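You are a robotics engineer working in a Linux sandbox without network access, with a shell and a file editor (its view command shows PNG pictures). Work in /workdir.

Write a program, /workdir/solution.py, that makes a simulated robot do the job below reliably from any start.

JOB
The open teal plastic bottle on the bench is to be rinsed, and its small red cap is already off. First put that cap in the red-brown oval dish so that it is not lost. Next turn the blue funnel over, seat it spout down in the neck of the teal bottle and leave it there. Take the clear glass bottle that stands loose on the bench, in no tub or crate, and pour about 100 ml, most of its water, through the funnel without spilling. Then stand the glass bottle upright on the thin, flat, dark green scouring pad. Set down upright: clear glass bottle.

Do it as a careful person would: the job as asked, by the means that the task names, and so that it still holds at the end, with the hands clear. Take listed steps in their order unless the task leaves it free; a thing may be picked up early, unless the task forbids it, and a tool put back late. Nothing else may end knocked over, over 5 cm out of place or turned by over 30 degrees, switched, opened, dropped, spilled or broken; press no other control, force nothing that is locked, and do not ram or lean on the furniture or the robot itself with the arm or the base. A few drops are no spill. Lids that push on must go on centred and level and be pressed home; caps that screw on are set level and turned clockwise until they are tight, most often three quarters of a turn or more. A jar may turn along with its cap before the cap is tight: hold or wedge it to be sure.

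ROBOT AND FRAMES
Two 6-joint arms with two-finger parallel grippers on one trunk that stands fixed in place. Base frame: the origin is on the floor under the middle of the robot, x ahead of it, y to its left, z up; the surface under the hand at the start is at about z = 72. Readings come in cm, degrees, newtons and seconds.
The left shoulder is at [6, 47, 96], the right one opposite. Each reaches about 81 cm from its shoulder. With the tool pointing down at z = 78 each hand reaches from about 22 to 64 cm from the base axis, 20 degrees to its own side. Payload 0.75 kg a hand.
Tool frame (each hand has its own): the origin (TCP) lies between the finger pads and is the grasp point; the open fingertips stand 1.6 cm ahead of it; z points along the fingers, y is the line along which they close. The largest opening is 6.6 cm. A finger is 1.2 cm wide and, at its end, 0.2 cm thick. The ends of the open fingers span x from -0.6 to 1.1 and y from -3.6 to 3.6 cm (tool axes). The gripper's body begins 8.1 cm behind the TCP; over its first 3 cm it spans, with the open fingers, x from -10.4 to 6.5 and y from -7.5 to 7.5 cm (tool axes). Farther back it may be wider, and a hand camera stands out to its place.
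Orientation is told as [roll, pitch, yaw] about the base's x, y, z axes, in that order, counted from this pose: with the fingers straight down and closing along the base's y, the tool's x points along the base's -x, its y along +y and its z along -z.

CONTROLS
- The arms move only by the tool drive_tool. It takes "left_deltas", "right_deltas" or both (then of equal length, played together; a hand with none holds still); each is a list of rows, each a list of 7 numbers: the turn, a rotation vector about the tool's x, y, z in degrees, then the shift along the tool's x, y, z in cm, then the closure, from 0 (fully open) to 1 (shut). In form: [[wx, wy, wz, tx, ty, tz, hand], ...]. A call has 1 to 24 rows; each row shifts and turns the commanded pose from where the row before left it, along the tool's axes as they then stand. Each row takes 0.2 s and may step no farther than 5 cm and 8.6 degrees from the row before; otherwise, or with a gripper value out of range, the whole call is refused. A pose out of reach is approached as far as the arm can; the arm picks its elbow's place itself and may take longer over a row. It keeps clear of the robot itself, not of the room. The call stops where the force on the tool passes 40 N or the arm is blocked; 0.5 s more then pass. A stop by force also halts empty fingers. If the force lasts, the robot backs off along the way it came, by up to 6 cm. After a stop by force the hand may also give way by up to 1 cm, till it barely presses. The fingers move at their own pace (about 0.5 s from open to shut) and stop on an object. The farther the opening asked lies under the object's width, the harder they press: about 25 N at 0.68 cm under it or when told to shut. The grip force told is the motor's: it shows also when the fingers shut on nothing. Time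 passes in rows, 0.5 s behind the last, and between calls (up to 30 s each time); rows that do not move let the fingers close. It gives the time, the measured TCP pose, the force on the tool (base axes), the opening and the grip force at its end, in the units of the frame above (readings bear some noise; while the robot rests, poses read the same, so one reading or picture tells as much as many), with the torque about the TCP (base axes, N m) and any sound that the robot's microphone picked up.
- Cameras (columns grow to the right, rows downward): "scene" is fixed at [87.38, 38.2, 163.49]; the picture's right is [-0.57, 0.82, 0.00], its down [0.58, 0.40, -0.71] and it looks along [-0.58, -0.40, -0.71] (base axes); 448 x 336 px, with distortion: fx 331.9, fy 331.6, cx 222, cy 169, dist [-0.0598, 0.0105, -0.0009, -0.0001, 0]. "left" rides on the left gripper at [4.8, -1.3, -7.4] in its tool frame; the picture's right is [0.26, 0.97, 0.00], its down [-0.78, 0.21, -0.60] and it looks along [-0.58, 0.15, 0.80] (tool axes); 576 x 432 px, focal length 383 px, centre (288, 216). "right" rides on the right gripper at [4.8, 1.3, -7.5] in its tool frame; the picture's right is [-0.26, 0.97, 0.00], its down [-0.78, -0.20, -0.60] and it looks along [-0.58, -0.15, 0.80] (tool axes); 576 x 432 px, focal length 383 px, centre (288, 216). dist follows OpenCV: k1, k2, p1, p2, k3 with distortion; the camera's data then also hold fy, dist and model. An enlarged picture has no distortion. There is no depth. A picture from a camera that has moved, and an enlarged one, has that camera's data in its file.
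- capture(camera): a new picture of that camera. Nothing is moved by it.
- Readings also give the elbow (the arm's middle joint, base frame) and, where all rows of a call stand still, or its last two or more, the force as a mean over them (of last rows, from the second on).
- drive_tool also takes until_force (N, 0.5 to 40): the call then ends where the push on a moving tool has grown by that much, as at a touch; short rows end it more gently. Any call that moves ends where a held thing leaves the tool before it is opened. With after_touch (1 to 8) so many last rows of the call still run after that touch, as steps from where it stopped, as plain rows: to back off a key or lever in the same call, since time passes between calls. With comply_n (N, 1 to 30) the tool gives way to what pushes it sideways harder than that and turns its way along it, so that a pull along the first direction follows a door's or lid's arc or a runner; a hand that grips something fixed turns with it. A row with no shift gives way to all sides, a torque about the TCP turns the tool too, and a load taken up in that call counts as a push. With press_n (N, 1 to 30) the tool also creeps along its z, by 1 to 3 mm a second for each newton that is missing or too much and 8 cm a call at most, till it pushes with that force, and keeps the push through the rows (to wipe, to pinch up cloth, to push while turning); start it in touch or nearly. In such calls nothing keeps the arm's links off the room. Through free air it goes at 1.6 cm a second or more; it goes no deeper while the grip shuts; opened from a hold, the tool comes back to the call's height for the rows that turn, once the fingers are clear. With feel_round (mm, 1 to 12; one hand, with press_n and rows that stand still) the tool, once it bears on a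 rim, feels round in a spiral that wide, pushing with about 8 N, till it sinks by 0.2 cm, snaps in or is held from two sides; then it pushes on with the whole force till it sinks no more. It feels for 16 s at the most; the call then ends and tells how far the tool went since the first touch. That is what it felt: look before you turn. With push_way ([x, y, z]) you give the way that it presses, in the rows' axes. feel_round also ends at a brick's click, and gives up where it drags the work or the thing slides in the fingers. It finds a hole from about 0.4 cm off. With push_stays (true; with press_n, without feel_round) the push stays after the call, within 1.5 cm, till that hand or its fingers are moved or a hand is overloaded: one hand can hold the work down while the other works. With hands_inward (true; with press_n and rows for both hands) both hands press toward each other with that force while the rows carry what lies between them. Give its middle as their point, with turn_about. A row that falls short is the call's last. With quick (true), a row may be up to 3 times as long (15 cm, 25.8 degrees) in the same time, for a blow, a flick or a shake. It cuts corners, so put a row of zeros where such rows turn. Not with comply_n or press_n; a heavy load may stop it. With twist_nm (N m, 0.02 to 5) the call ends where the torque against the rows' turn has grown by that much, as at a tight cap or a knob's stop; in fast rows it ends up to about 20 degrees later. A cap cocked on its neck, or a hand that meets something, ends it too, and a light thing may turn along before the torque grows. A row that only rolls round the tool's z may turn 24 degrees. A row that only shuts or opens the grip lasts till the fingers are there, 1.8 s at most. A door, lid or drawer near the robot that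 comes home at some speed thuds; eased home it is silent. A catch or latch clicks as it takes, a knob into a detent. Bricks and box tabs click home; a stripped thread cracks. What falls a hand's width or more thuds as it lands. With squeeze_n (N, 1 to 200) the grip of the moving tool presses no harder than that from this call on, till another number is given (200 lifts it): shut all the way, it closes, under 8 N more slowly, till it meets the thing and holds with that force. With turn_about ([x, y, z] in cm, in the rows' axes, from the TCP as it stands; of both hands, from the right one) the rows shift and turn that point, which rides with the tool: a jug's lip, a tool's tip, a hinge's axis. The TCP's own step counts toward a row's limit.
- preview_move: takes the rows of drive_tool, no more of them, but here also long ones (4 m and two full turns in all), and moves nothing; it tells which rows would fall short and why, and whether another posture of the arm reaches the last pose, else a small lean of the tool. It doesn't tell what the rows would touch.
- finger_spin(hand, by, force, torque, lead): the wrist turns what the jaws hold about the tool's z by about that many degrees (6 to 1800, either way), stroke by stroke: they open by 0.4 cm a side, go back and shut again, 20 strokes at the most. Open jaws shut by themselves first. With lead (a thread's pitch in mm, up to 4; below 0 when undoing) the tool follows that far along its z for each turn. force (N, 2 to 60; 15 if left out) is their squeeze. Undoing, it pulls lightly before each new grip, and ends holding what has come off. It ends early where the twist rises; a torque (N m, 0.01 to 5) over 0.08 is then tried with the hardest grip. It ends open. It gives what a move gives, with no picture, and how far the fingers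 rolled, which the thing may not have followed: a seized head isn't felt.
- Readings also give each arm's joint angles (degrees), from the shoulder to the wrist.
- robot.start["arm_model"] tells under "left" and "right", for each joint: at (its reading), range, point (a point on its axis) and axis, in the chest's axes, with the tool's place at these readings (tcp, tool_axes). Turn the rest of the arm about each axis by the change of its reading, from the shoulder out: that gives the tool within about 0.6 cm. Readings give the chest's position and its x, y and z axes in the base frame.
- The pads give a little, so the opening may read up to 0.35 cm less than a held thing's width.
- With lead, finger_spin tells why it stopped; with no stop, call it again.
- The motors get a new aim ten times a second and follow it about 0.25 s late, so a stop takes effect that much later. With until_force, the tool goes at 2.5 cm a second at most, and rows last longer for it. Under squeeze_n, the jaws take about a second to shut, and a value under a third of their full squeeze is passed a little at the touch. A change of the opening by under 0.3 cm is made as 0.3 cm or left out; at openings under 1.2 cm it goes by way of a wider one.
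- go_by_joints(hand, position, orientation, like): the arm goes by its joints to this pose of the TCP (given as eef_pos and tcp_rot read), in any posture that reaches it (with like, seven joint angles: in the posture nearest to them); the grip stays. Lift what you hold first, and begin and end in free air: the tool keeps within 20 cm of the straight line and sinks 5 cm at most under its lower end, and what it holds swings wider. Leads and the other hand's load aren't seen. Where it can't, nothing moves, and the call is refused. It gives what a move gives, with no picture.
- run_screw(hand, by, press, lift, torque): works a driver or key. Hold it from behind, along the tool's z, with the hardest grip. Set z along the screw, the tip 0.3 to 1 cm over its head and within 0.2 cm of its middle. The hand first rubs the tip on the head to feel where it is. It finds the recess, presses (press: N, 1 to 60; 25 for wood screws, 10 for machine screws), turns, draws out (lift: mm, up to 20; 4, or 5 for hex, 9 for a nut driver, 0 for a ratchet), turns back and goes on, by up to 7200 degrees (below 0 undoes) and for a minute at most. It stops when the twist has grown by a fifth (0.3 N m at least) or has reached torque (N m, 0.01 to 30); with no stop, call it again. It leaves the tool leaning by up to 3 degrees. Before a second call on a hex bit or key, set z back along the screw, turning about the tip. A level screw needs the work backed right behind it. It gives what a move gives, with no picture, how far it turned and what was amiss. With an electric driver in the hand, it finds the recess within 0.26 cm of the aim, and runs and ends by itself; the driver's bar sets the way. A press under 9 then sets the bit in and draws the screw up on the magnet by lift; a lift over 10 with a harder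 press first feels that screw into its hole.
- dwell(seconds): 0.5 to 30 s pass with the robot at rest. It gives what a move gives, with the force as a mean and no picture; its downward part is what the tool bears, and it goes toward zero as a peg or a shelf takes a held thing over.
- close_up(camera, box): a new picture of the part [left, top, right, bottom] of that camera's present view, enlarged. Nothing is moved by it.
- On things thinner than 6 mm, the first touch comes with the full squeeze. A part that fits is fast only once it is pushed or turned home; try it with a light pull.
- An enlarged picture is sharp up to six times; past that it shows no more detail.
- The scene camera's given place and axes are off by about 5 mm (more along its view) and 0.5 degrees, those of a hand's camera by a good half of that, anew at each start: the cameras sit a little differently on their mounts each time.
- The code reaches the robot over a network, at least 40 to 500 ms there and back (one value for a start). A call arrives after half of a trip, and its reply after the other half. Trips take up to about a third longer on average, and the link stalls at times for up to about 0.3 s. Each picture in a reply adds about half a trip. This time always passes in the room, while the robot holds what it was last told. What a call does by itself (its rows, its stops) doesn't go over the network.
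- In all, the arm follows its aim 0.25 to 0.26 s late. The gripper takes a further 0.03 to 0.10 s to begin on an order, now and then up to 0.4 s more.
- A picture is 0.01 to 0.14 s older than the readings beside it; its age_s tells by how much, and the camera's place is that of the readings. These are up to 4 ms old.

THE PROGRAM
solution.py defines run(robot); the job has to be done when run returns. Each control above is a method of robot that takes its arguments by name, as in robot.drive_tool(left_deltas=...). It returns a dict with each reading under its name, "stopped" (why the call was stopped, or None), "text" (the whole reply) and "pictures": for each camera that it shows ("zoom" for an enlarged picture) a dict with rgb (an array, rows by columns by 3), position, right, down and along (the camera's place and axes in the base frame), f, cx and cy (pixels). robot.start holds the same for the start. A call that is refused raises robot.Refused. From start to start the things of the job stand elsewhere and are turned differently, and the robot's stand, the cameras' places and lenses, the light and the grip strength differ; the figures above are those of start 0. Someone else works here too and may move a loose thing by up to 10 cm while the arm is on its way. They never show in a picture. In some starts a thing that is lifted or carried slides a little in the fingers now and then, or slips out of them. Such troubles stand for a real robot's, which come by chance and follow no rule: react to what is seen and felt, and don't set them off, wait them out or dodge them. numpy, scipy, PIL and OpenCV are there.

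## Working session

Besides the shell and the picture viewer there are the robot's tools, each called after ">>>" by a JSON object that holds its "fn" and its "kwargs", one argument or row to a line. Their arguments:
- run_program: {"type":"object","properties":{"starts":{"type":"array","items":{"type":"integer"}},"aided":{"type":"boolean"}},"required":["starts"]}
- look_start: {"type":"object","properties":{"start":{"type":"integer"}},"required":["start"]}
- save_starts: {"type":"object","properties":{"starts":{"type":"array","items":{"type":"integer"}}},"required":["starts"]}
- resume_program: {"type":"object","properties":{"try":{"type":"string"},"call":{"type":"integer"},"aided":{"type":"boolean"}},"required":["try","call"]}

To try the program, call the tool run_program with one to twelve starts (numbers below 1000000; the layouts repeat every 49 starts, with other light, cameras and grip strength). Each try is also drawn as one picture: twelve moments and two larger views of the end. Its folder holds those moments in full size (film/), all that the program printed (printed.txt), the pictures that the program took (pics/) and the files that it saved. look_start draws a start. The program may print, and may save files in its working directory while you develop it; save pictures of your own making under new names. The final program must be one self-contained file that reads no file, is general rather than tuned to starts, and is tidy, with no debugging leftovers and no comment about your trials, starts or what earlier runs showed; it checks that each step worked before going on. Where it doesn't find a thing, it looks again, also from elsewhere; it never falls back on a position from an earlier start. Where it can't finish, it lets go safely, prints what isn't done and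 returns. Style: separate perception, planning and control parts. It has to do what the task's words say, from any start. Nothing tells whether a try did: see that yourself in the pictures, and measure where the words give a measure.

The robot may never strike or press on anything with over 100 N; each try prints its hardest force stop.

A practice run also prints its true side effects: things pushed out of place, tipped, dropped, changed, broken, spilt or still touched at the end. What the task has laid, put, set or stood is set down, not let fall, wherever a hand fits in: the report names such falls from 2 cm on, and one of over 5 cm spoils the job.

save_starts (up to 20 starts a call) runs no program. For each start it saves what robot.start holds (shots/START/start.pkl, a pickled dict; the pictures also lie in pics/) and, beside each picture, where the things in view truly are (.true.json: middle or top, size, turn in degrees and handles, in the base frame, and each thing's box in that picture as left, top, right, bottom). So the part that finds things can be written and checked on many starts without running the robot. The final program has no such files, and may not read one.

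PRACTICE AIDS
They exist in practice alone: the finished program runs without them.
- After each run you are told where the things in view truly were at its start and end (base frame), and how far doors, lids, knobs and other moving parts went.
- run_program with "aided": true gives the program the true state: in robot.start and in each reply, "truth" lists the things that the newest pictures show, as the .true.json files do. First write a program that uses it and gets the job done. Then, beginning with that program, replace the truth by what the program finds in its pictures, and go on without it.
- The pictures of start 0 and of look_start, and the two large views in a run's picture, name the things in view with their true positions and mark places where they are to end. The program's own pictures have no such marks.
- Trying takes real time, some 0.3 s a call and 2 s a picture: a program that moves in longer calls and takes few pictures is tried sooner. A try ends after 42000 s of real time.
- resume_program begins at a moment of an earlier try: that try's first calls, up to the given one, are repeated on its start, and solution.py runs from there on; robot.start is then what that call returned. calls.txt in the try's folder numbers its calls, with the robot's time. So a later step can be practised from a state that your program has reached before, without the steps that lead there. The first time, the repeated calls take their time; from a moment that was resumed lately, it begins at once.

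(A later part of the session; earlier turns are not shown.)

```bash
cd /workdir && grep -v spot runs/031_start107/trace.txt | grep -v "in hand" | cut -c1-150 | sed -n '/seat_funnel/,$p' | head -90
```

```text
[90s c48] seat_funnel
  plan left 0.9 [  0. -11.  78.   0. 112.   0.] [46.  46.  44.5 37.3  8.5] 0.0s
  plan left 4.0 [ 36.  44. 125. -25. -74.   5.] [ 5.2 46.   4.3 10.6  9.8] 1.2s
  plan right 9.0 [  20.   57.   78.   90.   76. -134.] [ 8.2 46.   5.7 24.2 23.1] 0.4s
[95s c49] pick left funnel
[95s c49] inspect left funnel
  plan left 0.8 [53. 15. 90. -2. 59.  9.] [14.7 46.  22.3 19.2 18.6] 0.1s
  plan left 3.4 [ 36.  44. 123. -25. -73.   5.] [ 5.2 46.   4.3 10.9 10. ] 1.2s
[108s c52] close_in left funnel   
  v16 c54 left track funnel: [46.15  0.73 72.1 ] ax [-0.01 -0.    1.  ] sup 0.91 vis 0.36 
  v17 c57 left track funnel: [46.25  1.06 71.98] ax [-0.02 -0.01  1.  ] sup 0.90 vis 0.43 
  v18 c60 left track funnel: [46.35  1.15 71.95] ax [-0.02 -0.01  1.  ] sup 0.90 vis 0.46 
  v19 c62 left track funnel: [46.39  1.2  71.91] ax [-0.01 -0.01  1.  ] sup 0.88 vis 0.47 
  plan left 1.1 [  56.   30.   88.  -52.  -49. -136.] [12.3 24.9 23.4 18.6 18.4] 0.1s
[126s c70] line_up left funnel
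  plan left 1.1 [  56.   30.   88.  -52.  -49. -136.] [12.3 24.9 23.4 18.6 18.4] 0.1s
  plan right 0.7 [ 53. -25. 101.   3.  80.  -7.] [18.9  7.4 41.4 30.5 33.3] 0.1s
  v20 c75 right track funnel: [ 33.46 -11.16 112.81] ax [-0.    0.09 -1.  ] sup 0.79 vis 1.00 
  v20 c75 right track teal bottle: [ 33.52 -10.25  72.23] ax [-0.03 -0.01  1.  ] sup 0.91 vis 0.51 
  v21 c76 scene track funnel: [ 33.72 -11.95 113.04] ax [-0.04  0.07 -1.  ] sup 0.82 vis 1.00 
  v21 c76 scene track teal bottle: [ 32.14 -11.45  71.26] ax [-0.01  0.01  1.  ] sup 0.77 vis 0.83 
  OFFSET funnel -> teal bottle [-0.4  -0.43 -3.81] expected [-0.27  0.15 -4.01]
  v22 c80 right track funnel: [ 33.18 -11.75 111.52] ax [-0.    0.11 -0.99] sup 0.81 vis 1.00 
  v22 c80 right track teal bottle: [ 33.45 -10.43  72.39] ax [-0.02 -0.01  1.  ] sup 0.89 vis 0.51 
  v23 c81 scene track funnel: [ 33.35 -12.46 111.67] ax [-0.04  0.08 -1.  ] sup 0.82 vis 1.00 
  v23 c81 scene track teal bottle: [ 34.12 -11.84  74.03] ax [0.02 0.   1.  ] sup 0.80 vis 0.84 
  OFFSET funnel -> teal bottle [-0.04  0.02 -2.57] expected [-0.06 -0.04 -2.62]
  v24 c84 right track funnel: [ 32.75 -10.51 111.62] ax [ 0.02  0.01 -1.  ] sup 0.82 vis 1.00 
  v24 c84 right track teal bottle: [ 33.61 -10.22  72.09] ax [-0.02 -0.01  1.  ] sup 0.89 vis 0.51 
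  v25 c85 scene track funnel: [ 32.91 -11.31 111.84] ax [-0.01 -0.01 -1.  ] sup 0.83 vis 1.00 
  v25 c85 scene track teal bottle: [ 33.16 -11.67  72.66] ax [0.   0.01 1.  ] sup 0.76 vis 0.82 
  OFFSET funnel -> teal bottle [ 0.06 -0.04 -2.6 ] expected [ 0.07 -0.02 -2.7 ]
[154s c89] let_go left         
  plan left 3.0 [  0. -11.  78.   0. 112.   0.] [46.  46.  44.5 37.3  8.5] 0.0s
  v26 c98 right track funnel: [ 33.25 -10.41 105.33] ax [-0.03 -0.01 -1.  ] sup 0.81 vis 1.00 
  v26 c98 right track teal bottle: [ 33.49 -10.35  72.11] ax [-0.02 -0.01  1.  ] sup 0.81 vis 0.51 
  v27 c99 scene track funnel: [ 33.02 -11.26 105.32] ax [-0.06 -0.02 -1.  ] sup 0.83 vis 1.00 
  v27 c99 scene track teal bottle: [ 31.77 -11.36  70.71] ax [-0.02  0.01  1.  ] sup 0.76 vis 1.00 
  OFFSET funnel -> teal bottle [0.21 0.1  3.74] expected [0.   0.   3.75]
[177s c99] pour
  plan right 0.7 [  0. -22.  88.   0. 113.   0.] [28.3 46.  44.5 35.1 17.5] 0.0s
  plan right 6.4 [ -12.   37.  136. -105.  -72.    7.] [16.5 46.   4.4  7.2  8.5] 1.3s
[181s c100] pick right glass bottle
[181s c100] inspect right glass bottle
  plan right 0.9 [ 52. -33. 141.  -2.  57.   8.] [ 8.6 46.  22.3 11.3 29. ] 0.2s
  plan right 7.1 [  -7.   40.  123. -112.  -76.   17.] [15.5 46.   4.4 12.4  9.2] 0.7s
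[193s c104] close_in right glass bottle   
  v29 c106 right track glass bottle: [ 30.18 -20.37  72.72] ax [0.03 0.   1.  ] sup 0.99 vis 0.89 
  v30 c109 right track glass bottle: [ 30.2  -20.29  72.62] ax [0.04 0.   1.  ] sup 0.99 vis 1.00 
  v31 c112 right track glass bottle: [ 30.22 -20.26  72.57] ax [ 0.04 -0.    1.  ] sup 0.99 vis 0.81 
  plan right 3.8 [  21.   10.   82. -112.  -60.  100.] [ 9.  46.  36.5 37.6 27.2] 0.1s
[212s c121] line_up right glass bottle
  plan right 3.8 [  21.   10.   82. -112.  -60.  100.] [ 9.  46.  36.5 37.6 27.2] 0.1s
  plan left 1.7 [70. -7. 77. -7. 70. 10.] [20.4 28.3 47.6 36.8 19.2] 0.1s
  v33 c125 left track glass bottle: [ 47.86 -16.11 103.56] ax [0.02 0.02 1.  ] sup 0.91 vis 1.00 
  v33 c125 left track funnel: [ 33.05 -12.18 105.06] ax [-0.   -0.04 -1.  ] sup 0.86 vis 0.87 
  v34 c126 scene track glass bottle: [ 50.18 -16.73 104.94] ax [0.09 0.04 0.99] sup 0.47 vis 1.00 
  v34 c126 scene track funnel: [ 32.55 -11.17 104.88] ax [-0.06 -0.01 -1.  ] sup 0.55 vis 1.00 
  OFFSET glass bottle -> funnel [-15.61   4.88  -2.67] expected [-16.45   3.01  -5.39]
  WATER v35 tilt 37.8 V 150.9 misread -7.5
  WATER v36 tilt 46.0 None
  WATER v37 tilt 53.9 V 124.4 misread -2.5
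  WATER v38 tilt 62.4 None
  WATER v39 tilt 68.0 None
  WATER v40 tilt 73.7 V 113.8 misread -5.5
  WATER v41 tilt 77.7 V 141.3 misread -1.0
  v42 c149 left track funnel: [ 33.13 -12.21 104.97] ax [-0.01 -0.03 -1.  ] sup 0.87 vis 0.85 
  still there True
  PROBE peak true tilt 92.3 left 133.3 wanted 33.3 misread -4.0 bias -0.01
  WATER v44 tilt 83.0 V 45.6 misread -4.5
  v45 c159 left track funnel: [ 33.33 -12.23 105.  ] ax [-0.05 -0.01 -1.  ] sup 0.85 vis 0.83 
  still there True
  PROBE peak true tilt 93.5 left 46.1 wanted 33.3 misread -4.0 bias -0.01
  WATER v46 tilt 82.7 None
  WATER v47 tilt 86.7 V 37.1 misread -2.0
  PROBE upright true tilt 0.3 left 37.6 wanted 33.3 misread -4.0 bias -0.01
About 96 ml are poured.
[307s c178] stand_glass
  plan left 0.7 [  0. -11.  78.   0. 112.   0.] [46.  46.  44.5 37.3  8.5] 0.0s
  plan right 6.1 [ 13.  43.  85. -86. -52.  56.] [17.6 46.   7.8 28.2 16.5] 0.1s
[311s c179] line_up right glass bottle
  plan right 6.1 [ 13.  43.  85. -86. -52.  56.] [17.6 46.   7.8 28.2 16.5] 0.1s
  plan left 2.2 [ 48.  43.  68.  15.  31. -23.] [ 6.  14.1 14.5 24.2 15.9] 0.1s
  v49 c184 left track glass bottle: [ 59.58 -20.48  76.15] ax [-0.01 -0.02  1.  ] sup 0.97 vis 1.00 
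  v49 c184 left track scouring pad: [ 61.6  -20.    71.38] ax [-0.06  0.05  1.  ] sup 0.88 vis 1.00 
  v50 c185 scene track glass bottle: [ 60.05 -20.66  76.63] ax [ 0.03 -0.    1.  ] sup 0.66 vis 1.00 
  v50 c185 scene track scouring pad: [ 60.33 -19.05  72.81] ax [-0.28  0.05  0.96] sup 0.79 vis 1.00 
  OFFSET glass bottle -> scouring pad [ 0.59  1.8  -2.99] expected [ 0.18 -0.32 -7.92]
  v52 c189 left track glass bottle: [ 60.46 -18.42  76.98] ax [-0.02 -0.02  1.  ] sup 0.97 vis 1.00 
  v52 c189 left track scouring pad: [ 61.69 -20.09  71.35] ax [-0.07  0.06  1.  ] sup 0.85 vis 1.00 
```

View /workdir/runs/031_start107/film.png

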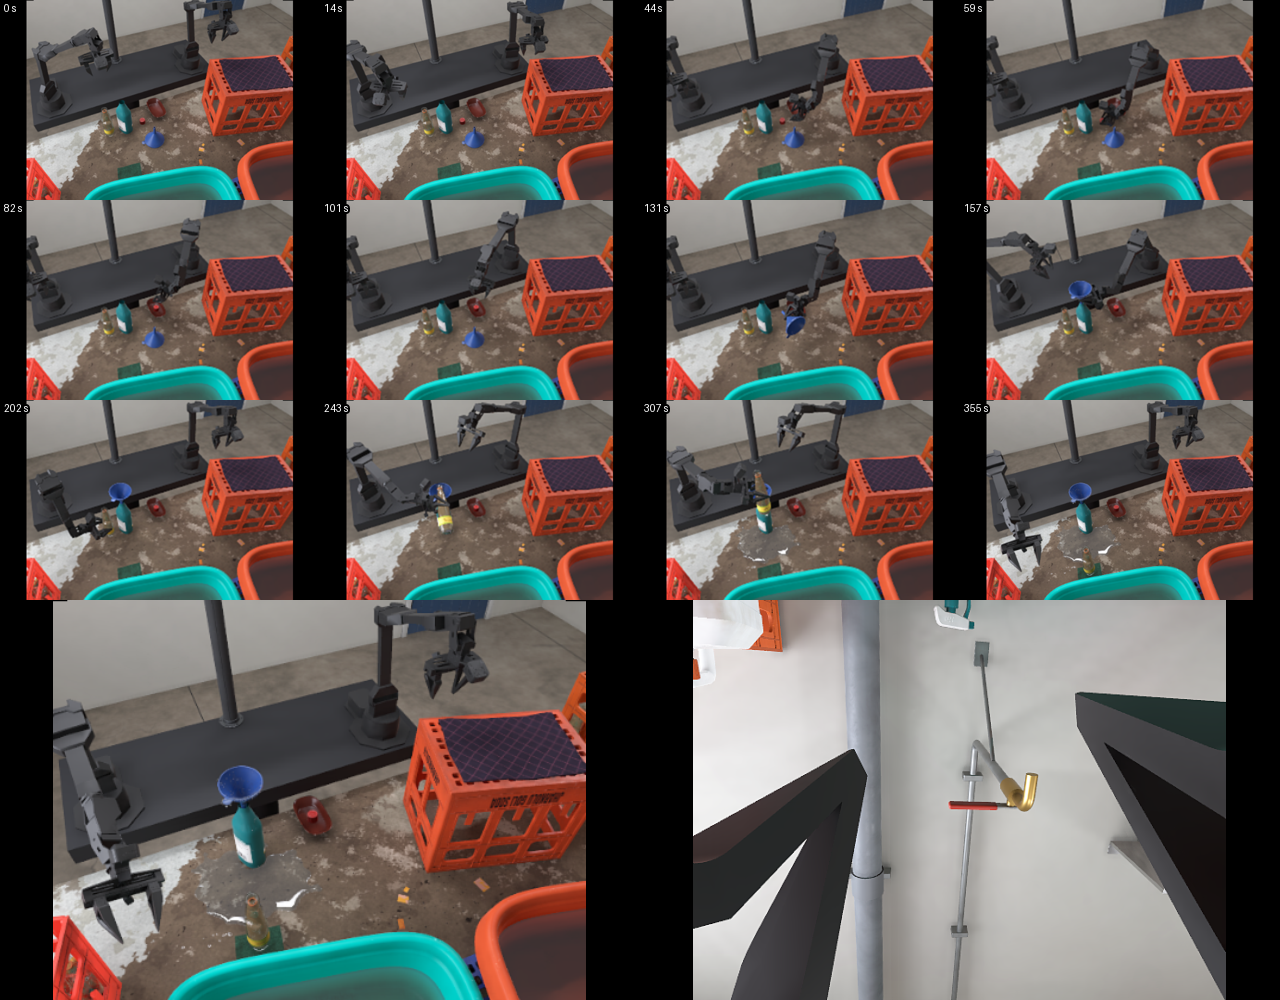

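```bash
cd /workdir && wc -l src/*.py && cat src/arm.py
```

```text
   114 src/arm.py
    79 src/cam.py
    32 src/e1.py
    22 src/e2.py
    32 src/e3.py
    54 src/e4.py
    14 src/e5.py
    13 src/e6.py
    18 src/e7.py
    21 src/e8.py
    23 src/e9.py
    31 src/exp2.py
    61 src/exp_common.py
    71 src/fit0.py
    29 src/g1.py
    87 src/hook.py
   331 src/job.py
   152 src/kin.py
   153 src/look.py
   252 src/plan.py
   297 src/see.py
    63 src/water.py
    78 src/ways.py
  2027 total
class Stopped(Exception):
    """An arm's move was cut short."""

    def __init__(self, arm, why):
        super().__init__(why)
        self.arm = arm


class Dropped(Stopped):
    """The thing in the hand is gone."""


class Arm:
    """One arm: follows paths by rows, and trims out the sag and stiction that its readings show."""

    PLAY = np.array([0.12, 0.8, 0.35, 0.1, 0.2, 0.1])  # degrees by which friction holds a joint off its aim
    OPENING = 6.6

    def __init__(self, robot, side):
        self.robot, self.side = robot, side
        self.kin = Kinematics(robot.start["arm_model"][side], np.array(robot.start["chest position"]))
        self._read(robot.start)
        self.mount = inverse(self.pose) @ View(robot.start["pictures"][side]).frame
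        self.command, self.closure = self.pose.copy(), 0.0
        self.sag = np.zeros(6)
        self.load, self.hold, self.width = None, None, 0.0  # the thing in the hand, its pose in the tool's frame, and the gap on it

    def _read(self, reply):
        self.pose = pose_from_reading(reply[self.side + "_eef_pos"], reply[self.side + "_tcp_rot"])
        self.q = np.array(reply[self.side + "_joint angles"])[Kinematics.JOINTS]
        self.gap = reply[self.side + "_finger_gap"]
        self.time = reply["time"]

    def _aim(self):
        q = self.kin.nearest(self.command, self.q, margin=-20.0)
        return self.q if q is None or np.abs(q - self.q).max() > 12 else q

    def _drive(self, poses, closures=None, **options):
        rows, before = [], self.command
        for k, T in enumerate(poses):
            step, before = inverse(before) @ T, T
            closure = self.closure if closures is None else closures[k]
            rows.append([float(a) for a in (*rotvec(step[:3, :3]), *step[:3, 3], closure)])
        for k in range(0, len(rows), 24):
            reply = self.robot.drive_tool(**{self.side + "_deltas": rows[k:k + 24]}, **options)
            self._read(reply)
            last = min(k + 24, len(rows)) - 1
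            self.command, self.closure = poses[last], rows[last][6]
            if reply["stopped"]:
                self.command = self.pose.copy()
            if self.load and self.closure == 1.0 and self.gap < 0.5 * self.width:
                raise Dropped(self, f"the {self.load.name} slipped out of the hand")
            if reply["stopped"]:
                raise Stopped(self, reply["stopped"])
        lag = self.q - self._aim()
        self.sag = np.clip(self.sag, lag - self.PLAY, lag + self.PLAY)

    def follow(self, path, speed=3.0, **options):
        """Run through joint waypoints, at most `speed` cm a row, with a soft start and end."""
        corners = np.vstack([self._aim(), path])
        fine = np.vstack([np.linspace(a, b, 2 + int(np.abs(b - a).max() / 0.5)) for a, b in zip(corners, corners[1:])])
        _, _, tcp, R = self.kin.frames(fine)
        shift = np.linalg.norm(np.diff(tcp, axis=0), axis=1)
        twist = np.degrees(np.linalg.norm(np.diff(R, axis=0), axis=(1, 2)) / np.sqrt(2))
        joint = np.abs(np.diff(fine, axis=0)).max(axis=1)
        run = np.r_[0, np.cumsum(np.maximum(np.maximum(shift, twist / 2.2), joint / 2.5) / speed + 1e-9)]
        count = int(np.ceil(run[-1]))
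        pace = np.ones(count) if count < 3 else np.r_[0.3, 0.7, np.ones(count - 2), 0.7, 0.3]
        marks = np.cumsum(pace) / pace.sum() * run[-1]
        joints = np.stack([np.interp(marks, run, column) for column in fine.T], -1)
        self._drive([self.kin.forward(q) for q in joints], **options)

    def _step(self, poses, speed, **options):
        path, q = [], self.q
        for T in poses:
            goal = self.kin.nearest(T, q, margin=0.0)
            if goal is None or np.abs(goal - q).max() > 60:
                raise Stopped(self, "out of reach")
            need, q = goal - q, goal
            lead = np.where(np.abs(need) > 0.12, np.sign(need) * self.PLAY - self.sag, self._aim() - self.q)
            path.append(goal + np.clip(lead, -5, 5))
        was = self.q
        self.follow(path, speed, **options)
        went = self.q - was
        self.sag = np.where(went * np.sign(need) > 0.25, self.q - self._aim() + np.sign(went) * self.PLAY, self.sag)

    def glide(self, T, speed=1.5, within=0.2, stride=3.0, **options):
        """Go straight to T, by the readings and not just by the command."""
        poses = straight(self.pose, T, stride / 2)
        for k in range(0, len(poses), 2):
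            self._step(poses[k:k + 2], speed, **options)
        for _ in range(4):
            shift, twist = distance(self.pose, T)
            if shift < within and twist < 7 * within:
                break
            self._step([T], speed, **options)

    def shift(self, by, speed=1.5, within=1.0, **options):
        self.glide(shifted(self.pose, by), speed, within, **options)

    def lower(self, T, force):
        """Go down to T, or till the push has grown by `force`."""
        try:
            self._step(straight(self.pose, T, 1.0), 0.4, until_force=force)
        except Stopped as stop:
            if isinstance(stop, Dropped):
                raise

    def set_opening(self, *widths, **options):
        closures = [float(np.clip(1 - width / self.OPENING, 0, 1)) for width in widths]
        self._drive([self.command] * len(widths), closures, **options)

    def wait(self, seconds):
        self._drive([self.command] * max(1, round(seconds / 0.2)))
```

```bash
cd /workdir && cat src/job.py
```

```text
class Job(Station):
    """The four steps, and the handling that they share. A step may be begun anew at any point."""

    TO_POUR = 100.0

    def __init__(self, robot):
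        super().__init__(robot)
        self.sources = {}  # where each thing was taken from
        self.put_by = {}  # which arm has left a thing at its goal
        self.gauge, self.water_left, self.water_wanted = Gauge(), None, None

    def close_in(self, arm, thing, grip, stations, leeway):
        """Approach in steps, each aimed by a new picture; returns the thing's pose, or None if it is not within `leeway`."""
        T = self.room.poses[thing]
        for k, (station, spread) in enumerate(zip(stations, (5.0, 1.6, 1.0, 1.0))):
            arm.glide(T @ shifted(grip, station), within=0.25 if k else 0.5)
            seen = track(self.hand_view(arm), thing, T, spread, tilt=2.0 if k else 4.0)
            if seen is None or distance(seen.T, T)[0] > leeway:
                return None
            T = seen.T
        arm.glide(T @ shifted(grip, stations[-1]))
        arm.glide(T @ grip, speed=0.8, stride=1.6)
        return T

    def pick(self, arm, errand):
        thing = errand.thing
        for attempt in range(5):
            self.inspect(arm, thing)
            chosen = self.go(arm, lambda: self.planner[arm].plan_pick(errand))
            if chosen is None:
                raise Missed(f"there is no way to take the {thing.name} to the {errand.target.name}")
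            outside = arm.pose
            T = self.close_in(arm, thing, *chosen, 7.0 if attempt else 4.0)
            if T is not None:
                arm.set_opening(0, squeeze_n=errand.squeeze)
                arm.wait(0.4)
                if errand.widths[0] < arm.gap < errand.widths[1]:
                    arm.load, arm.hold, arm.width = thing, centred(inverse(arm.pose) @ T), arm.gap
                    self.sources[thing] = T[:3, 3]
                    self.standing.remove(thing)
                    arm.shift(7 * UP, speed=0.6)
                    return
                arm.set_opening(Arm.OPENING)
            arm.glide(outside, within=1.0)
            if attempt:
                errand = errand._replace(grips=[(cost + 4 * (distance(grip, chosen[0])[1] < 25), grip, stations)
                                                for cost, grip, stations in errand.grips])
        raise Failed(f"the {thing.name} could not be picked up")

    def fetch(self, errand):
        """Get a thing into a hand that can bring it to its goal; returns that arm."""
        takers = [getattr(self, side) for side in errand.sides]
        for _ in range(4):
            for arm in self.other:
                self.rest(arm)
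            holder = next((arm for arm in self.other if arm.load), None)
            if holder in takers and self.planner[holder].plan_carry(errand):
                return holder
            plans = {arm: None if holder else self.planner[arm].plan_pick(errand) for arm in takers}
            costs = {arm: plans[arm].cost + 3 * rank for rank, arm in enumerate(takers) if plans[arm]}
            if costs:
                self.pick(min(costs, key=costs.get), errand)
            else:
                self.hand_over(errand, holder, takers)
        raise Failed(f"the {errand.thing.name} cannot be brought to the {errand.target.name}")

    def hand_over(self, errand, holder, takers):
        """Stand a thing that no hand can bring to its goal from where it is on a free spot from where one can."""
        for place, giver in product(self.room.free_spots(errand.thing), [holder] if holder else self.other):
            move = errand._replace(goal=apply(inverse(self.room.poses[errand.target]), place), ways=setting_ways(0), skip=[])
            plan = self.planner[giver].plan_carry(move) if holder else self.planner[giver].plan_pick(move)
            if plan and any(self.planner[arm].finding(errand.thing, place).plan_pick(errand) for arm in takers):
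                if not holder:
                    self.pick(giver, move)
                return self.set_down(giver, place)
        if not holder:
            self.hunt(errand.thing)
        raise Missed(f"there is no way to bring the {errand.thing.name} to the {errand.target.name}")

    def carry(self, arm, errand):
        """Carry the load to the start of the best of its ways; returns that way's label."""
        self.rest(self.other[arm])
        label = self.go(arm, lambda: self.planner[arm].plan_carry(errand), speed=2.0)
        if label is None:
            raise Missed(f"the way to the {errand.target.name} is blocked")
        if arm.load is GLASS:
            self.look_at_glass(arm)
        return label

    def line_up(self, arm, errand):
        """Carry the load to its goal, and have the other hand measure how it lies there.

        Returns the way's label and the sighting of the target."""
        observer, tried = self.other[arm], []
        for attempt in range(6):
            place = apply(self.room.poses[errand.target], errand.goal)
            label = self.carry(arm, errand)
            held = apply(arm.pose @ arm.hold, 5 * UP)
            points = np.linspace(held, place + 0.3 * (place - held), 5)
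            self.aim(observer, points, 14 + np.linalg.norm(points[-1] - points[0]), 65, [errand.target], tried)
            seen = self.relate(arm, errand)
            if seen is None:
                self.take_in(self.hand_view(observer))
                self.take_in(self.scene_view())
            elif np.linalg.norm(apply(self.room.poses[errand.target], errand.goal) - place) < 6 and (seen[0].view.hand or attempt > 2):
                return label, seen[1]
        raise Failed(f"the {arm.load.name} cannot be lined up with the {errand.target.name}")

    def let_go(self, arm, *widths):
        arm.set_opening(*widths)
        self.room.put(arm.load, arm.pose @ arm.hold, 1.0)
        self.put_by[arm.load] = arm
        arm.load = None

    def back_away(self, arm):
        arm.shift(-9 * unit(arm.pose[:3, 2] * [1, 1, 0]), speed=1.0)

    def loose_again(self, thing, doubt=8.0):
        """Reckon with a thing on the bench, somewhere below where it last was."""
        self.room.riders.pop(BOTTLE if thing is FUNNEL else None, None)
        self.room.put(thing, pose(np.eye(3), [*self.room.place(thing)[:2], BENCH]), doubt)
        self.standing.append(thing)
        del self.put_by[thing]

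    def set_down(self, arm, place):
        """Stand the load at a place on the bench or, if there is no way there, straight below."""
        thing, planner = arm.load, self.planner[arm]
        self.rest(self.other[arm])
        rest = self.go(arm, lambda: planner.choose(planner.placings(place, setting_ways(0))), speed=2.0)
        if thing is GLASS:
            self.look_at_glass(arm)
        T = arm.pose @ arm.hold if rest is None else shifted(rest, place)
        arm.lower(shifted(T, (BENCH - 3 - T[2, 3]) * UP) @ inverse(arm.hold), 8)
        self.let_go(arm, *np.linspace(arm.gap + 0.4, Arm.OPENING, 4))
        self.loose_again(thing, 2.0)
        arm.shift(-9 * arm.pose[:3, 2], speed=1.0)

    def cap_into_dish(self):
        if CAP not in self.put_by:
            if CAP in self.standing:
                self.inspect(self.left, DISH)
            arm = self.fetch(CAP_TO_DISH)
            rest = self.carry(arm, CAP_TO_DISH)
            dish = track(self.hand_view(arm, past_load=True), DISH, self.room.poses[DISH], 3.0)
            if dish is None or distance(dish.T, self.room.poses[DISH])[0] > 4:
                self.inspect(arm, DISH)
                raise Missed("the dish is not where it was")
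            arm.glide(shifted(rest, dish.T[:3, 3] + 3 * UP) @ inverse(arm.hold), within=0.4)
            arm.glide(shifted(rest, dish.T[:3, 3]) @ inverse(arm.hold), speed=0.8, within=0.4)
            self.let_go(arm, 4.2, 5.0)
            arm.shift(10 * UP)
            arm.set_opening(Arm.OPENING)
        arm, tried = self.put_by[CAP], []
        for _ in range(4):
            view = self.hand_view(arm)
            dish = track(view, DISH, self.room.poses[DISH], 3.0)
            if dish and cap_in_dish(view, dish.T):
                return
            self.aim(arm, [self.room.place(DISH)], 24, 100, [DISH], tried)
        self.loose_again(CAP)
        raise Missed("the cap cannot be seen in the dish")

    def centre_spout(self, arm):
        """Bring the funnel upright and its tip over the neck; returns the offset from tip to neck."""
        straighten = np.eye(3)
        for _ in range(6):
            tip, neck = apply(arm.pose @ arm.hold, TIP), apply(self.room.poses[BOTTLE], NECK)
            arm.glide(pose(straighten, neck + 2.7 * UP - straighten @ tip) @ arm.pose, speed=0.8, within=0.15)
            seen = self.relate(arm, FUNNEL_TO_NECK)
            if seen is None:
                break
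            straighten = turn_onto(-seen[0].T[:3, 2], seen[1].T[:3, 2])
            offset = apply(self.room.poses[BOTTLE], NECK) - apply(arm.pose @ arm.hold, TIP)
            if np.hypot(*offset[:2]) < 0.35 and lean(straighten) < 5:
                return offset
        raise Missed("the funnel's spout is not over the neck")

    def seat_funnel(self):
        if FUNNEL not in self.put_by:
            arm = self.fetch(FUNNEL_TO_NECK)
            self.line_up(arm, FUNNEL_TO_NECK)
            offset = self.centre_spout(arm)
            arm.glide(shifted(arm.pose, offset + 1.0 * UP), speed=0.5, within=0.3, stride=1.0)
            arm.glide(shifted(arm.pose, -1.3 * UP), speed=0.5, within=1.0, stride=1.0)
            self.let_go(arm, *np.arange(arm.gap + 0.4, 4.8, 0.35))
            self.room.seat(FUNNEL, BOTTLE, SEAT)
            arm.shift(-1.0 * UP, speed=0.5)
            arm.set_opening(*np.linspace(5.0, Arm.OPENING, 5))
            self.back_away(arm)
        self.rest(self.put_by[FUNNEL])
        observer, tried = self.other[self.put_by[FUNNEL]], []
        for _ in range(3):
            found = self.measure(observer, (FUNNEL, self.room.poses[FUNNEL], TIP), (BOTTLE, self.room.poses[BOTTLE], NECK))
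            if found and np.hypot(*found[0][:2]) < 1.5 and found[0][2] > 2.0:
                return
            self.aim(observer, [self.room.place(FUNNEL), self.room.place(FUNNEL) - 16 * UP], 35, 60, [BOTTLE, FUNNEL], tried)
        self.loose_again(FUNNEL)
        raise Missed("the funnel cannot be seen in the neck")

    def tip(self, yaw, tilt, roll=0.0, within=1.0):
        """Tip the glass bottle over the funnel to a true tilt."""
        arm, back = self.right, turn([1, 0, 0], self.gauge.misread)
        as_read = shifted(tipped(yaw, tilt), self.room.place(FUNNEL)) @ pose(back, GLASS_GRIP - back @ GLASS_GRIP)
        arm.glide(rolled(as_read, roll) @ inverse(arm.hold), within=within, stride=8)

    def measure_filling(self, yaw):
        """Tip the glass bottle as far as it goes without pouring, reading its water on the way."""
        looks = []
        for tilt in (38, 46, 54, 62, 68, 74, 78):
            self.tip(yaw, tilt)
            self.right.wait(1.0)
            looks.append(self.look_at_glass(self.right))
        self.water_left = self.gauge.calibrate(looks, 95, 200)
        if self.water_left is None:
            self.tip(yaw, 0)
            raise Missed("the water in the glass bottle cannot be made out")
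        self.water_wanted = max(self.water_left - self.TO_POUR, 8.0)

    def pour_round(self, yaw, peak):
        """Tip the glass bottle to a peak and back, and see what is left."""
        self.tip(yaw, 84, within=0.4)
        self.tip(yaw, peak)
        PROBE(self, 'peak')
        self.right.wait(2.5)
        self.tip(yaw, 78)
        before = self.water_left
        for tilt, roll in ((79, -25), (83, -25), (81, -12)):
            self.tip(yaw, tilt, roll)
            self.right.wait(2.0)
            left = self.gauge.read(*self.look_at_glass(self.right), max(0.4 * before - 15, 5), before + 12)
            if left is not None:
                return min(left, before)
        return before - max(0.6 * (before - self.water_wanted), 8)

    def pour(self):
        """A marble in the neck shuts the mouth when the bottle is tipped far, and frees it when it is tipped back: so pour in rounds."""
        yaw, funnel = self.line_up(self.fetch(GLASS_TO_FUNNEL), GLASS_TO_FUNNEL)
        self.tip(yaw, 20)
        if self.water_left is None:
            self.measure_filling(yaw)
        else:
            self.tip(yaw, 50)
            self.tip(yaw, 75)
        peak = pouring_tilt(self.water_wanted + 42)
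        while self.water_left > self.water_wanted + 5 and peak < 104 and self.still_there(FUNNEL, funnel):
            before, self.water_left = self.water_left, self.pour_round(yaw, peak)
            stuck = before - self.water_left < 0.3 * (before - self.water_wanted)
            peak += np.clip((self.water_left - self.water_wanted) / 24, 0.4, 1.4) + 0.7 * stuck
        for tilt in (76, 60, 30, 0):
            self.tip(yaw, tilt)
        PROBE(self, 'upright')
        if self.water_left > self.water_wanted + 12:
            raise Missed("too little water has come out")
        print(f"About {self.TO_POUR + self.water_wanted - self.water_left:.0f} ml are poured.")

    def stand_glass(self):
        if GLASS not in self.put_by:
            errand = GLASS_TO_PAD._replace(ways=standing_ways(self.room.poses[PAD][:3, 0]))
            arm = self.fetch(errand)
            rest, _ = self.line_up(arm, errand)

            def at(height):
                return shifted(rest, apply(self.room.poses[PAD], PAD_TOP) + height * UP) @ inverse(arm.hold)

            arm.glide(at(3.5), within=0.4)
            self.look_at_glass(arm)
            self.relate(arm, errand)
            arm.glide(at(1.8), speed=0.6, within=0.4)
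            arm.lower(at(-0.7), 8)
            self.let_go(arm, 5.4, 5.8, 6.2, Arm.OPENING)
            self.back_away(arm)
        arm, tried = self.put_by[GLASS], []
        for observer in (self.other[arm], arm, self.other[arm], arm):
            if tried:
                self.rest(self.other[observer])
                self.aim(observer, [self.room.place(PAD), self.room.place(PAD) + 6 * UP], 30, 75, [GLASS, PAD], tried)
            tried.append(observer.pose)
            found = self.measure(observer, (GLASS, self.room.poses[GLASS], FOOT), (PAD, self.room.poses[PAD], PAD_TOP))
            if found and np.all(np.abs(found[0] @ found[2].T[:3, :2]) < (3.8, 2.2)):
                self.rest(self.other[arm])
                self.rest(arm)
                return
        self.loose_again(GLASS)
        raise Missed("the glass bottle cannot be seen standing on the pad")

    def recover(self, trouble):
        """Get the hand whose move went wrong into free air, with the glass bottle upright."""
        arm = trouble.arm
        if isinstance(trouble, Dropped):
            thing = arm.load
            self.let_go(arm, Arm.OPENING)
            self.loose_again(thing)
        if arm.load is None:
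            arm.set_opening(Arm.OPENING)
            arm.shift(-8 * arm.pose[:3, 2], speed=1.0)
        else:
            right = turn_onto((arm.pose @ arm.hold)[:3, 2], UP) if arm.load is GLASS else np.eye(3)
            arm.glide(pose(right @ arm.pose[:3, :3], arm.pose[:3, 3] + 6 * UP), within=1.0)

    def attempt(self, action, *arguments):
        """Do something, and begin it anew after a mishap; True once it has worked."""
        mishap = None
        for _ in range(6):
            try:
                if mishap:
                    mishap, trouble = None, mishap
                    self.recover(trouble)
                action(*arguments)
                return True
            except Stopped as trouble:
                print(f"The {trouble.arm.side} arm stopped: {trouble}.")
                mishap = trouble
            except (Missed, self.robot.Refused) as trouble:
                print(f"Trying again: {trouble}.")
            except Failed as trouble:
                print(f"Giving up: {trouble}.")
                break
        return False


def run(robot):
    job = Job(robot)
    steps = [(job.survey, "find the things"), (job.cap_into_dish, "put the cap in the dish"),
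             (job.seat_funnel, "seat the funnel in the teal bottle"), (job.pour, "pour 100 ml through the funnel"),
             (job.stand_glass, "stand the glass bottle on the pad")]
    while steps and job.attempt(steps[0][0]):
        steps.pop(0)
    for arm in (job.left, job.right):
        if arm.load:
            job.attempt(job.set_down, arm, job.sources[arm.load])
    print("Not done: " + "; ".join(what for _, what in steps) + "." if steps else "The job is done.")
```

```bash
cd /workdir && cat src/look.py
```

```text
class Failed(Exception):
    """A step that cannot be done."""


class Missed(Exception):
    """A step that did not come off and may be tried again."""


class Station:
    """The two arms with their cameras, and the room as these have shown it."""

    LOOKOUTS = {"left": [(40, 20), (46, 42), (48, 5), (30, 30), (57, 26), (32, 0)],
                "right": [(44, -20), (46, -42), (52, -6), (30, -32), (58, -28), (32, -8)]}

    def __init__(self, robot):
        self.robot, self.room = robot, Room()
        self.left, self.right = Arm(robot, "left"), Arm(robot, "right")
        self.other = {self.left: self.right, self.right: self.left}
        self.planner = {arm: Planner(arm, other, self.room) for arm, other in self.other.items()}
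        self.scene = View(robot.start["pictures"]["scene"])
        self.standing = list(THINGS)

    def hand_view(self, arm, past_load=False):
        picture = self.robot.capture(camera=arm.side)["pictures"][arm.side]
        screens = [apply(arm.pose, body) for body in finger_bodies(arm.gap)]
        if past_load and arm.load:
            screens += [apply(arm.pose @ arm.hold, body) for body in arm.load.patches[0].bodies]
        return View(picture, arm, screens)

    def scene_view(self):
        return View(self.robot.capture(camera="scene")["pictures"]["scene"])

    def scene_close_up(self, point, half):
        u, v = self.scene.project(point)
        high = np.clip(half * self.scene.f / np.linalg.norm(point - self.scene.eye), 30, self.scene.height / 2)
        wide = high * self.scene.width / self.scene.height
        u, v = np.clip(u, wide, self.scene.width - wide), np.clip(v, high, self.scene.height - high)
        box = [int(a) for a in (u - wide, v - high, u + wide, v + high)]
        return View(self.robot.close_up(camera="scene", box=box)["pictures"]["zoom"])

    def take_in(self, view):
        """Update the room from a view; returns the sightings."""
        found = {}
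        for thing in self.standing:
            seen = spot(view, thing, self.room.haunts(thing))
            if seen:
                found[thing] = seen
                self.room.note(thing, seen)
                for body in thing.patches[0].bodies:
                    view.screen(apply(seen.T, body), 1)
        return found

    @staticmethod
    def go(arm, planning, speed=3.0):
        """Travel as `planning` lays out from where the arm is; returns the plan's label, or None if there is no way."""
        for _ in range(3):
            plan = planning()
            if plan is None:
                return None
            if np.abs(arm.q - plan.path).max() > 1.5:
                arm.follow(plan.path, speed)
            if np.abs(arm.q - plan.path[-1]).max() < 25:
                return plan.label
        raise Stopped(arm, "the planned posture was not reached")

    def visit(self, arm, options):
        return self.go(arm, lambda: self.planner[arm].choose(options, fine=False)) is not None

    def rest(self, arm):
        """Take an empty hand out of the way, to its own side."""
        if arm.load is None and all(distance(arm.pose, T)[0] > 3 for T in rest_poses(arm)):
            self.visit(arm, [(0, [T], T) for T in rest_poses(arm)])

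    def aim(self, arm, points, best_range, best_dip, skip, tried):
        """Bring a hand's camera to a view of some points, from elsewhere than the poses tried, and add it to these."""
        options = self.planner[arm].viewpoints(points, best_range, best_dip, skip)
        reached = self.visit(arm, [o for o in options if all(distance(o[2], T)[0] > 10 for T in tried)])
        tried.append(arm.pose)
        return reached

    def look_out(self, arm, number):
        """Take a high view of one part of the bench."""
        options = self.planner[arm].viewpoints([[*self.LOOKOUTS[arm.side][number], BENCH]], 52, 95)
        self.visit(arm, [o for o in options if o[2][2, 3] > TALL + 3])
        return self.hand_view(arm)

    def survey(self):
        views = [self.look_out(arm, number) for number in (0, 1) for arm in self.other] + [self.scene_view()]
        for view in views:
            self.take_in(view)
        for thing in THINGS:
            if thing not in self.room.poses:
                views += self.hunt(thing)
        self.room.set_clutter(find_clutter(views, Room.CELLS, self.room.poses))

    def hunt(self, thing):
        """Search the whole bench for a thing with the free hands; returns the views taken."""
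        self.room.doubts[thing] = 200.0
        views = []
        for number, arm in product((2, 3, 4, 5, 0, 1), self.other):
            if arm.load is None:
                views.append(self.look_out(arm, number))
                if thing in self.take_in(views[-1]):
                    return views
        raise Failed(f"the {thing.name} cannot be found")

    def inspect(self, arm, thing):
        """Find a thing afresh from close by."""
        tried = []
        for attempt in range(5):
            if attempt == 3:
                self.hunt(thing)
            elif attempt:
                self.take_in(self.scene_view())
            self.rest(self.other[arm])
            T = self.room.poses[thing]
            points = apply(T, thing.patches[0].outline(np.eye(4), apply(inverse(T), arm.kin.shoulder), 12)[0])
            if self.aim(arm, points, 40 if attempt in (1, 2) else 32, 75, [thing], tried):
                seen = self.take_in(self.hand_view(arm, past_load=True)).get(thing)
                if seen:
                    self.room.doubts[thing] = max(self.room.doubts[thing], seen.doubt)
                    self.room.note(thing, seen)
                    return
        raise Failed(f"the {thing.name} cannot be made out")

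    def look_at_glass(self, arm):
        """See how the glass bottle lies in the fingers now; returns the view and the bottle's pose."""
        view = self.hand_view(arm)
        T = slid_glass(view, arm.pose @ arm.hold)
        if T is not None:
            arm.hold = inverse(arm.pose) @ T
        return view, arm.pose @ arm.hold

    def measure(self, observer, first, second):
        """The offset from a point on one thing to a point on another, as offset_between gives it."""
        middle = (apply(first[1], 5 * UP) + apply(*second[1:])) / 2
        return offset_between([self.hand_view(observer), self.scene_close_up(middle, 20)], first, second, 4.5)

    def relate(self, arm, errand):
        """Measure with the other hand from the load to its goal, and put the target there in the room.

        Returns the sightings of load and target, or None."""
        held, there = arm.pose @ arm.hold, self.room.poses[errand.target]
        found = self.measure(self.other[arm], (arm.load, held, errand.point), (errand.target, there, errand.goal))
        if found is None:
            return None
        self.room.shift(errand.target, apply(held, errand.point) + found[0] - apply(there, errand.goal))
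        return found[1:]

    def still_there(self, thing, seen):
        """Whether the camera of a sighting, which has not moved since, still shows the thing at that place."""
        again = track(self.hand_view(seen.view.hand) if seen.view.hand else self.scene_view(), thing, seen.T, 1.0)
        return again is not None and distance(again.T, seen.T)[0] < 1.0 + 0.02 * seen.range
```

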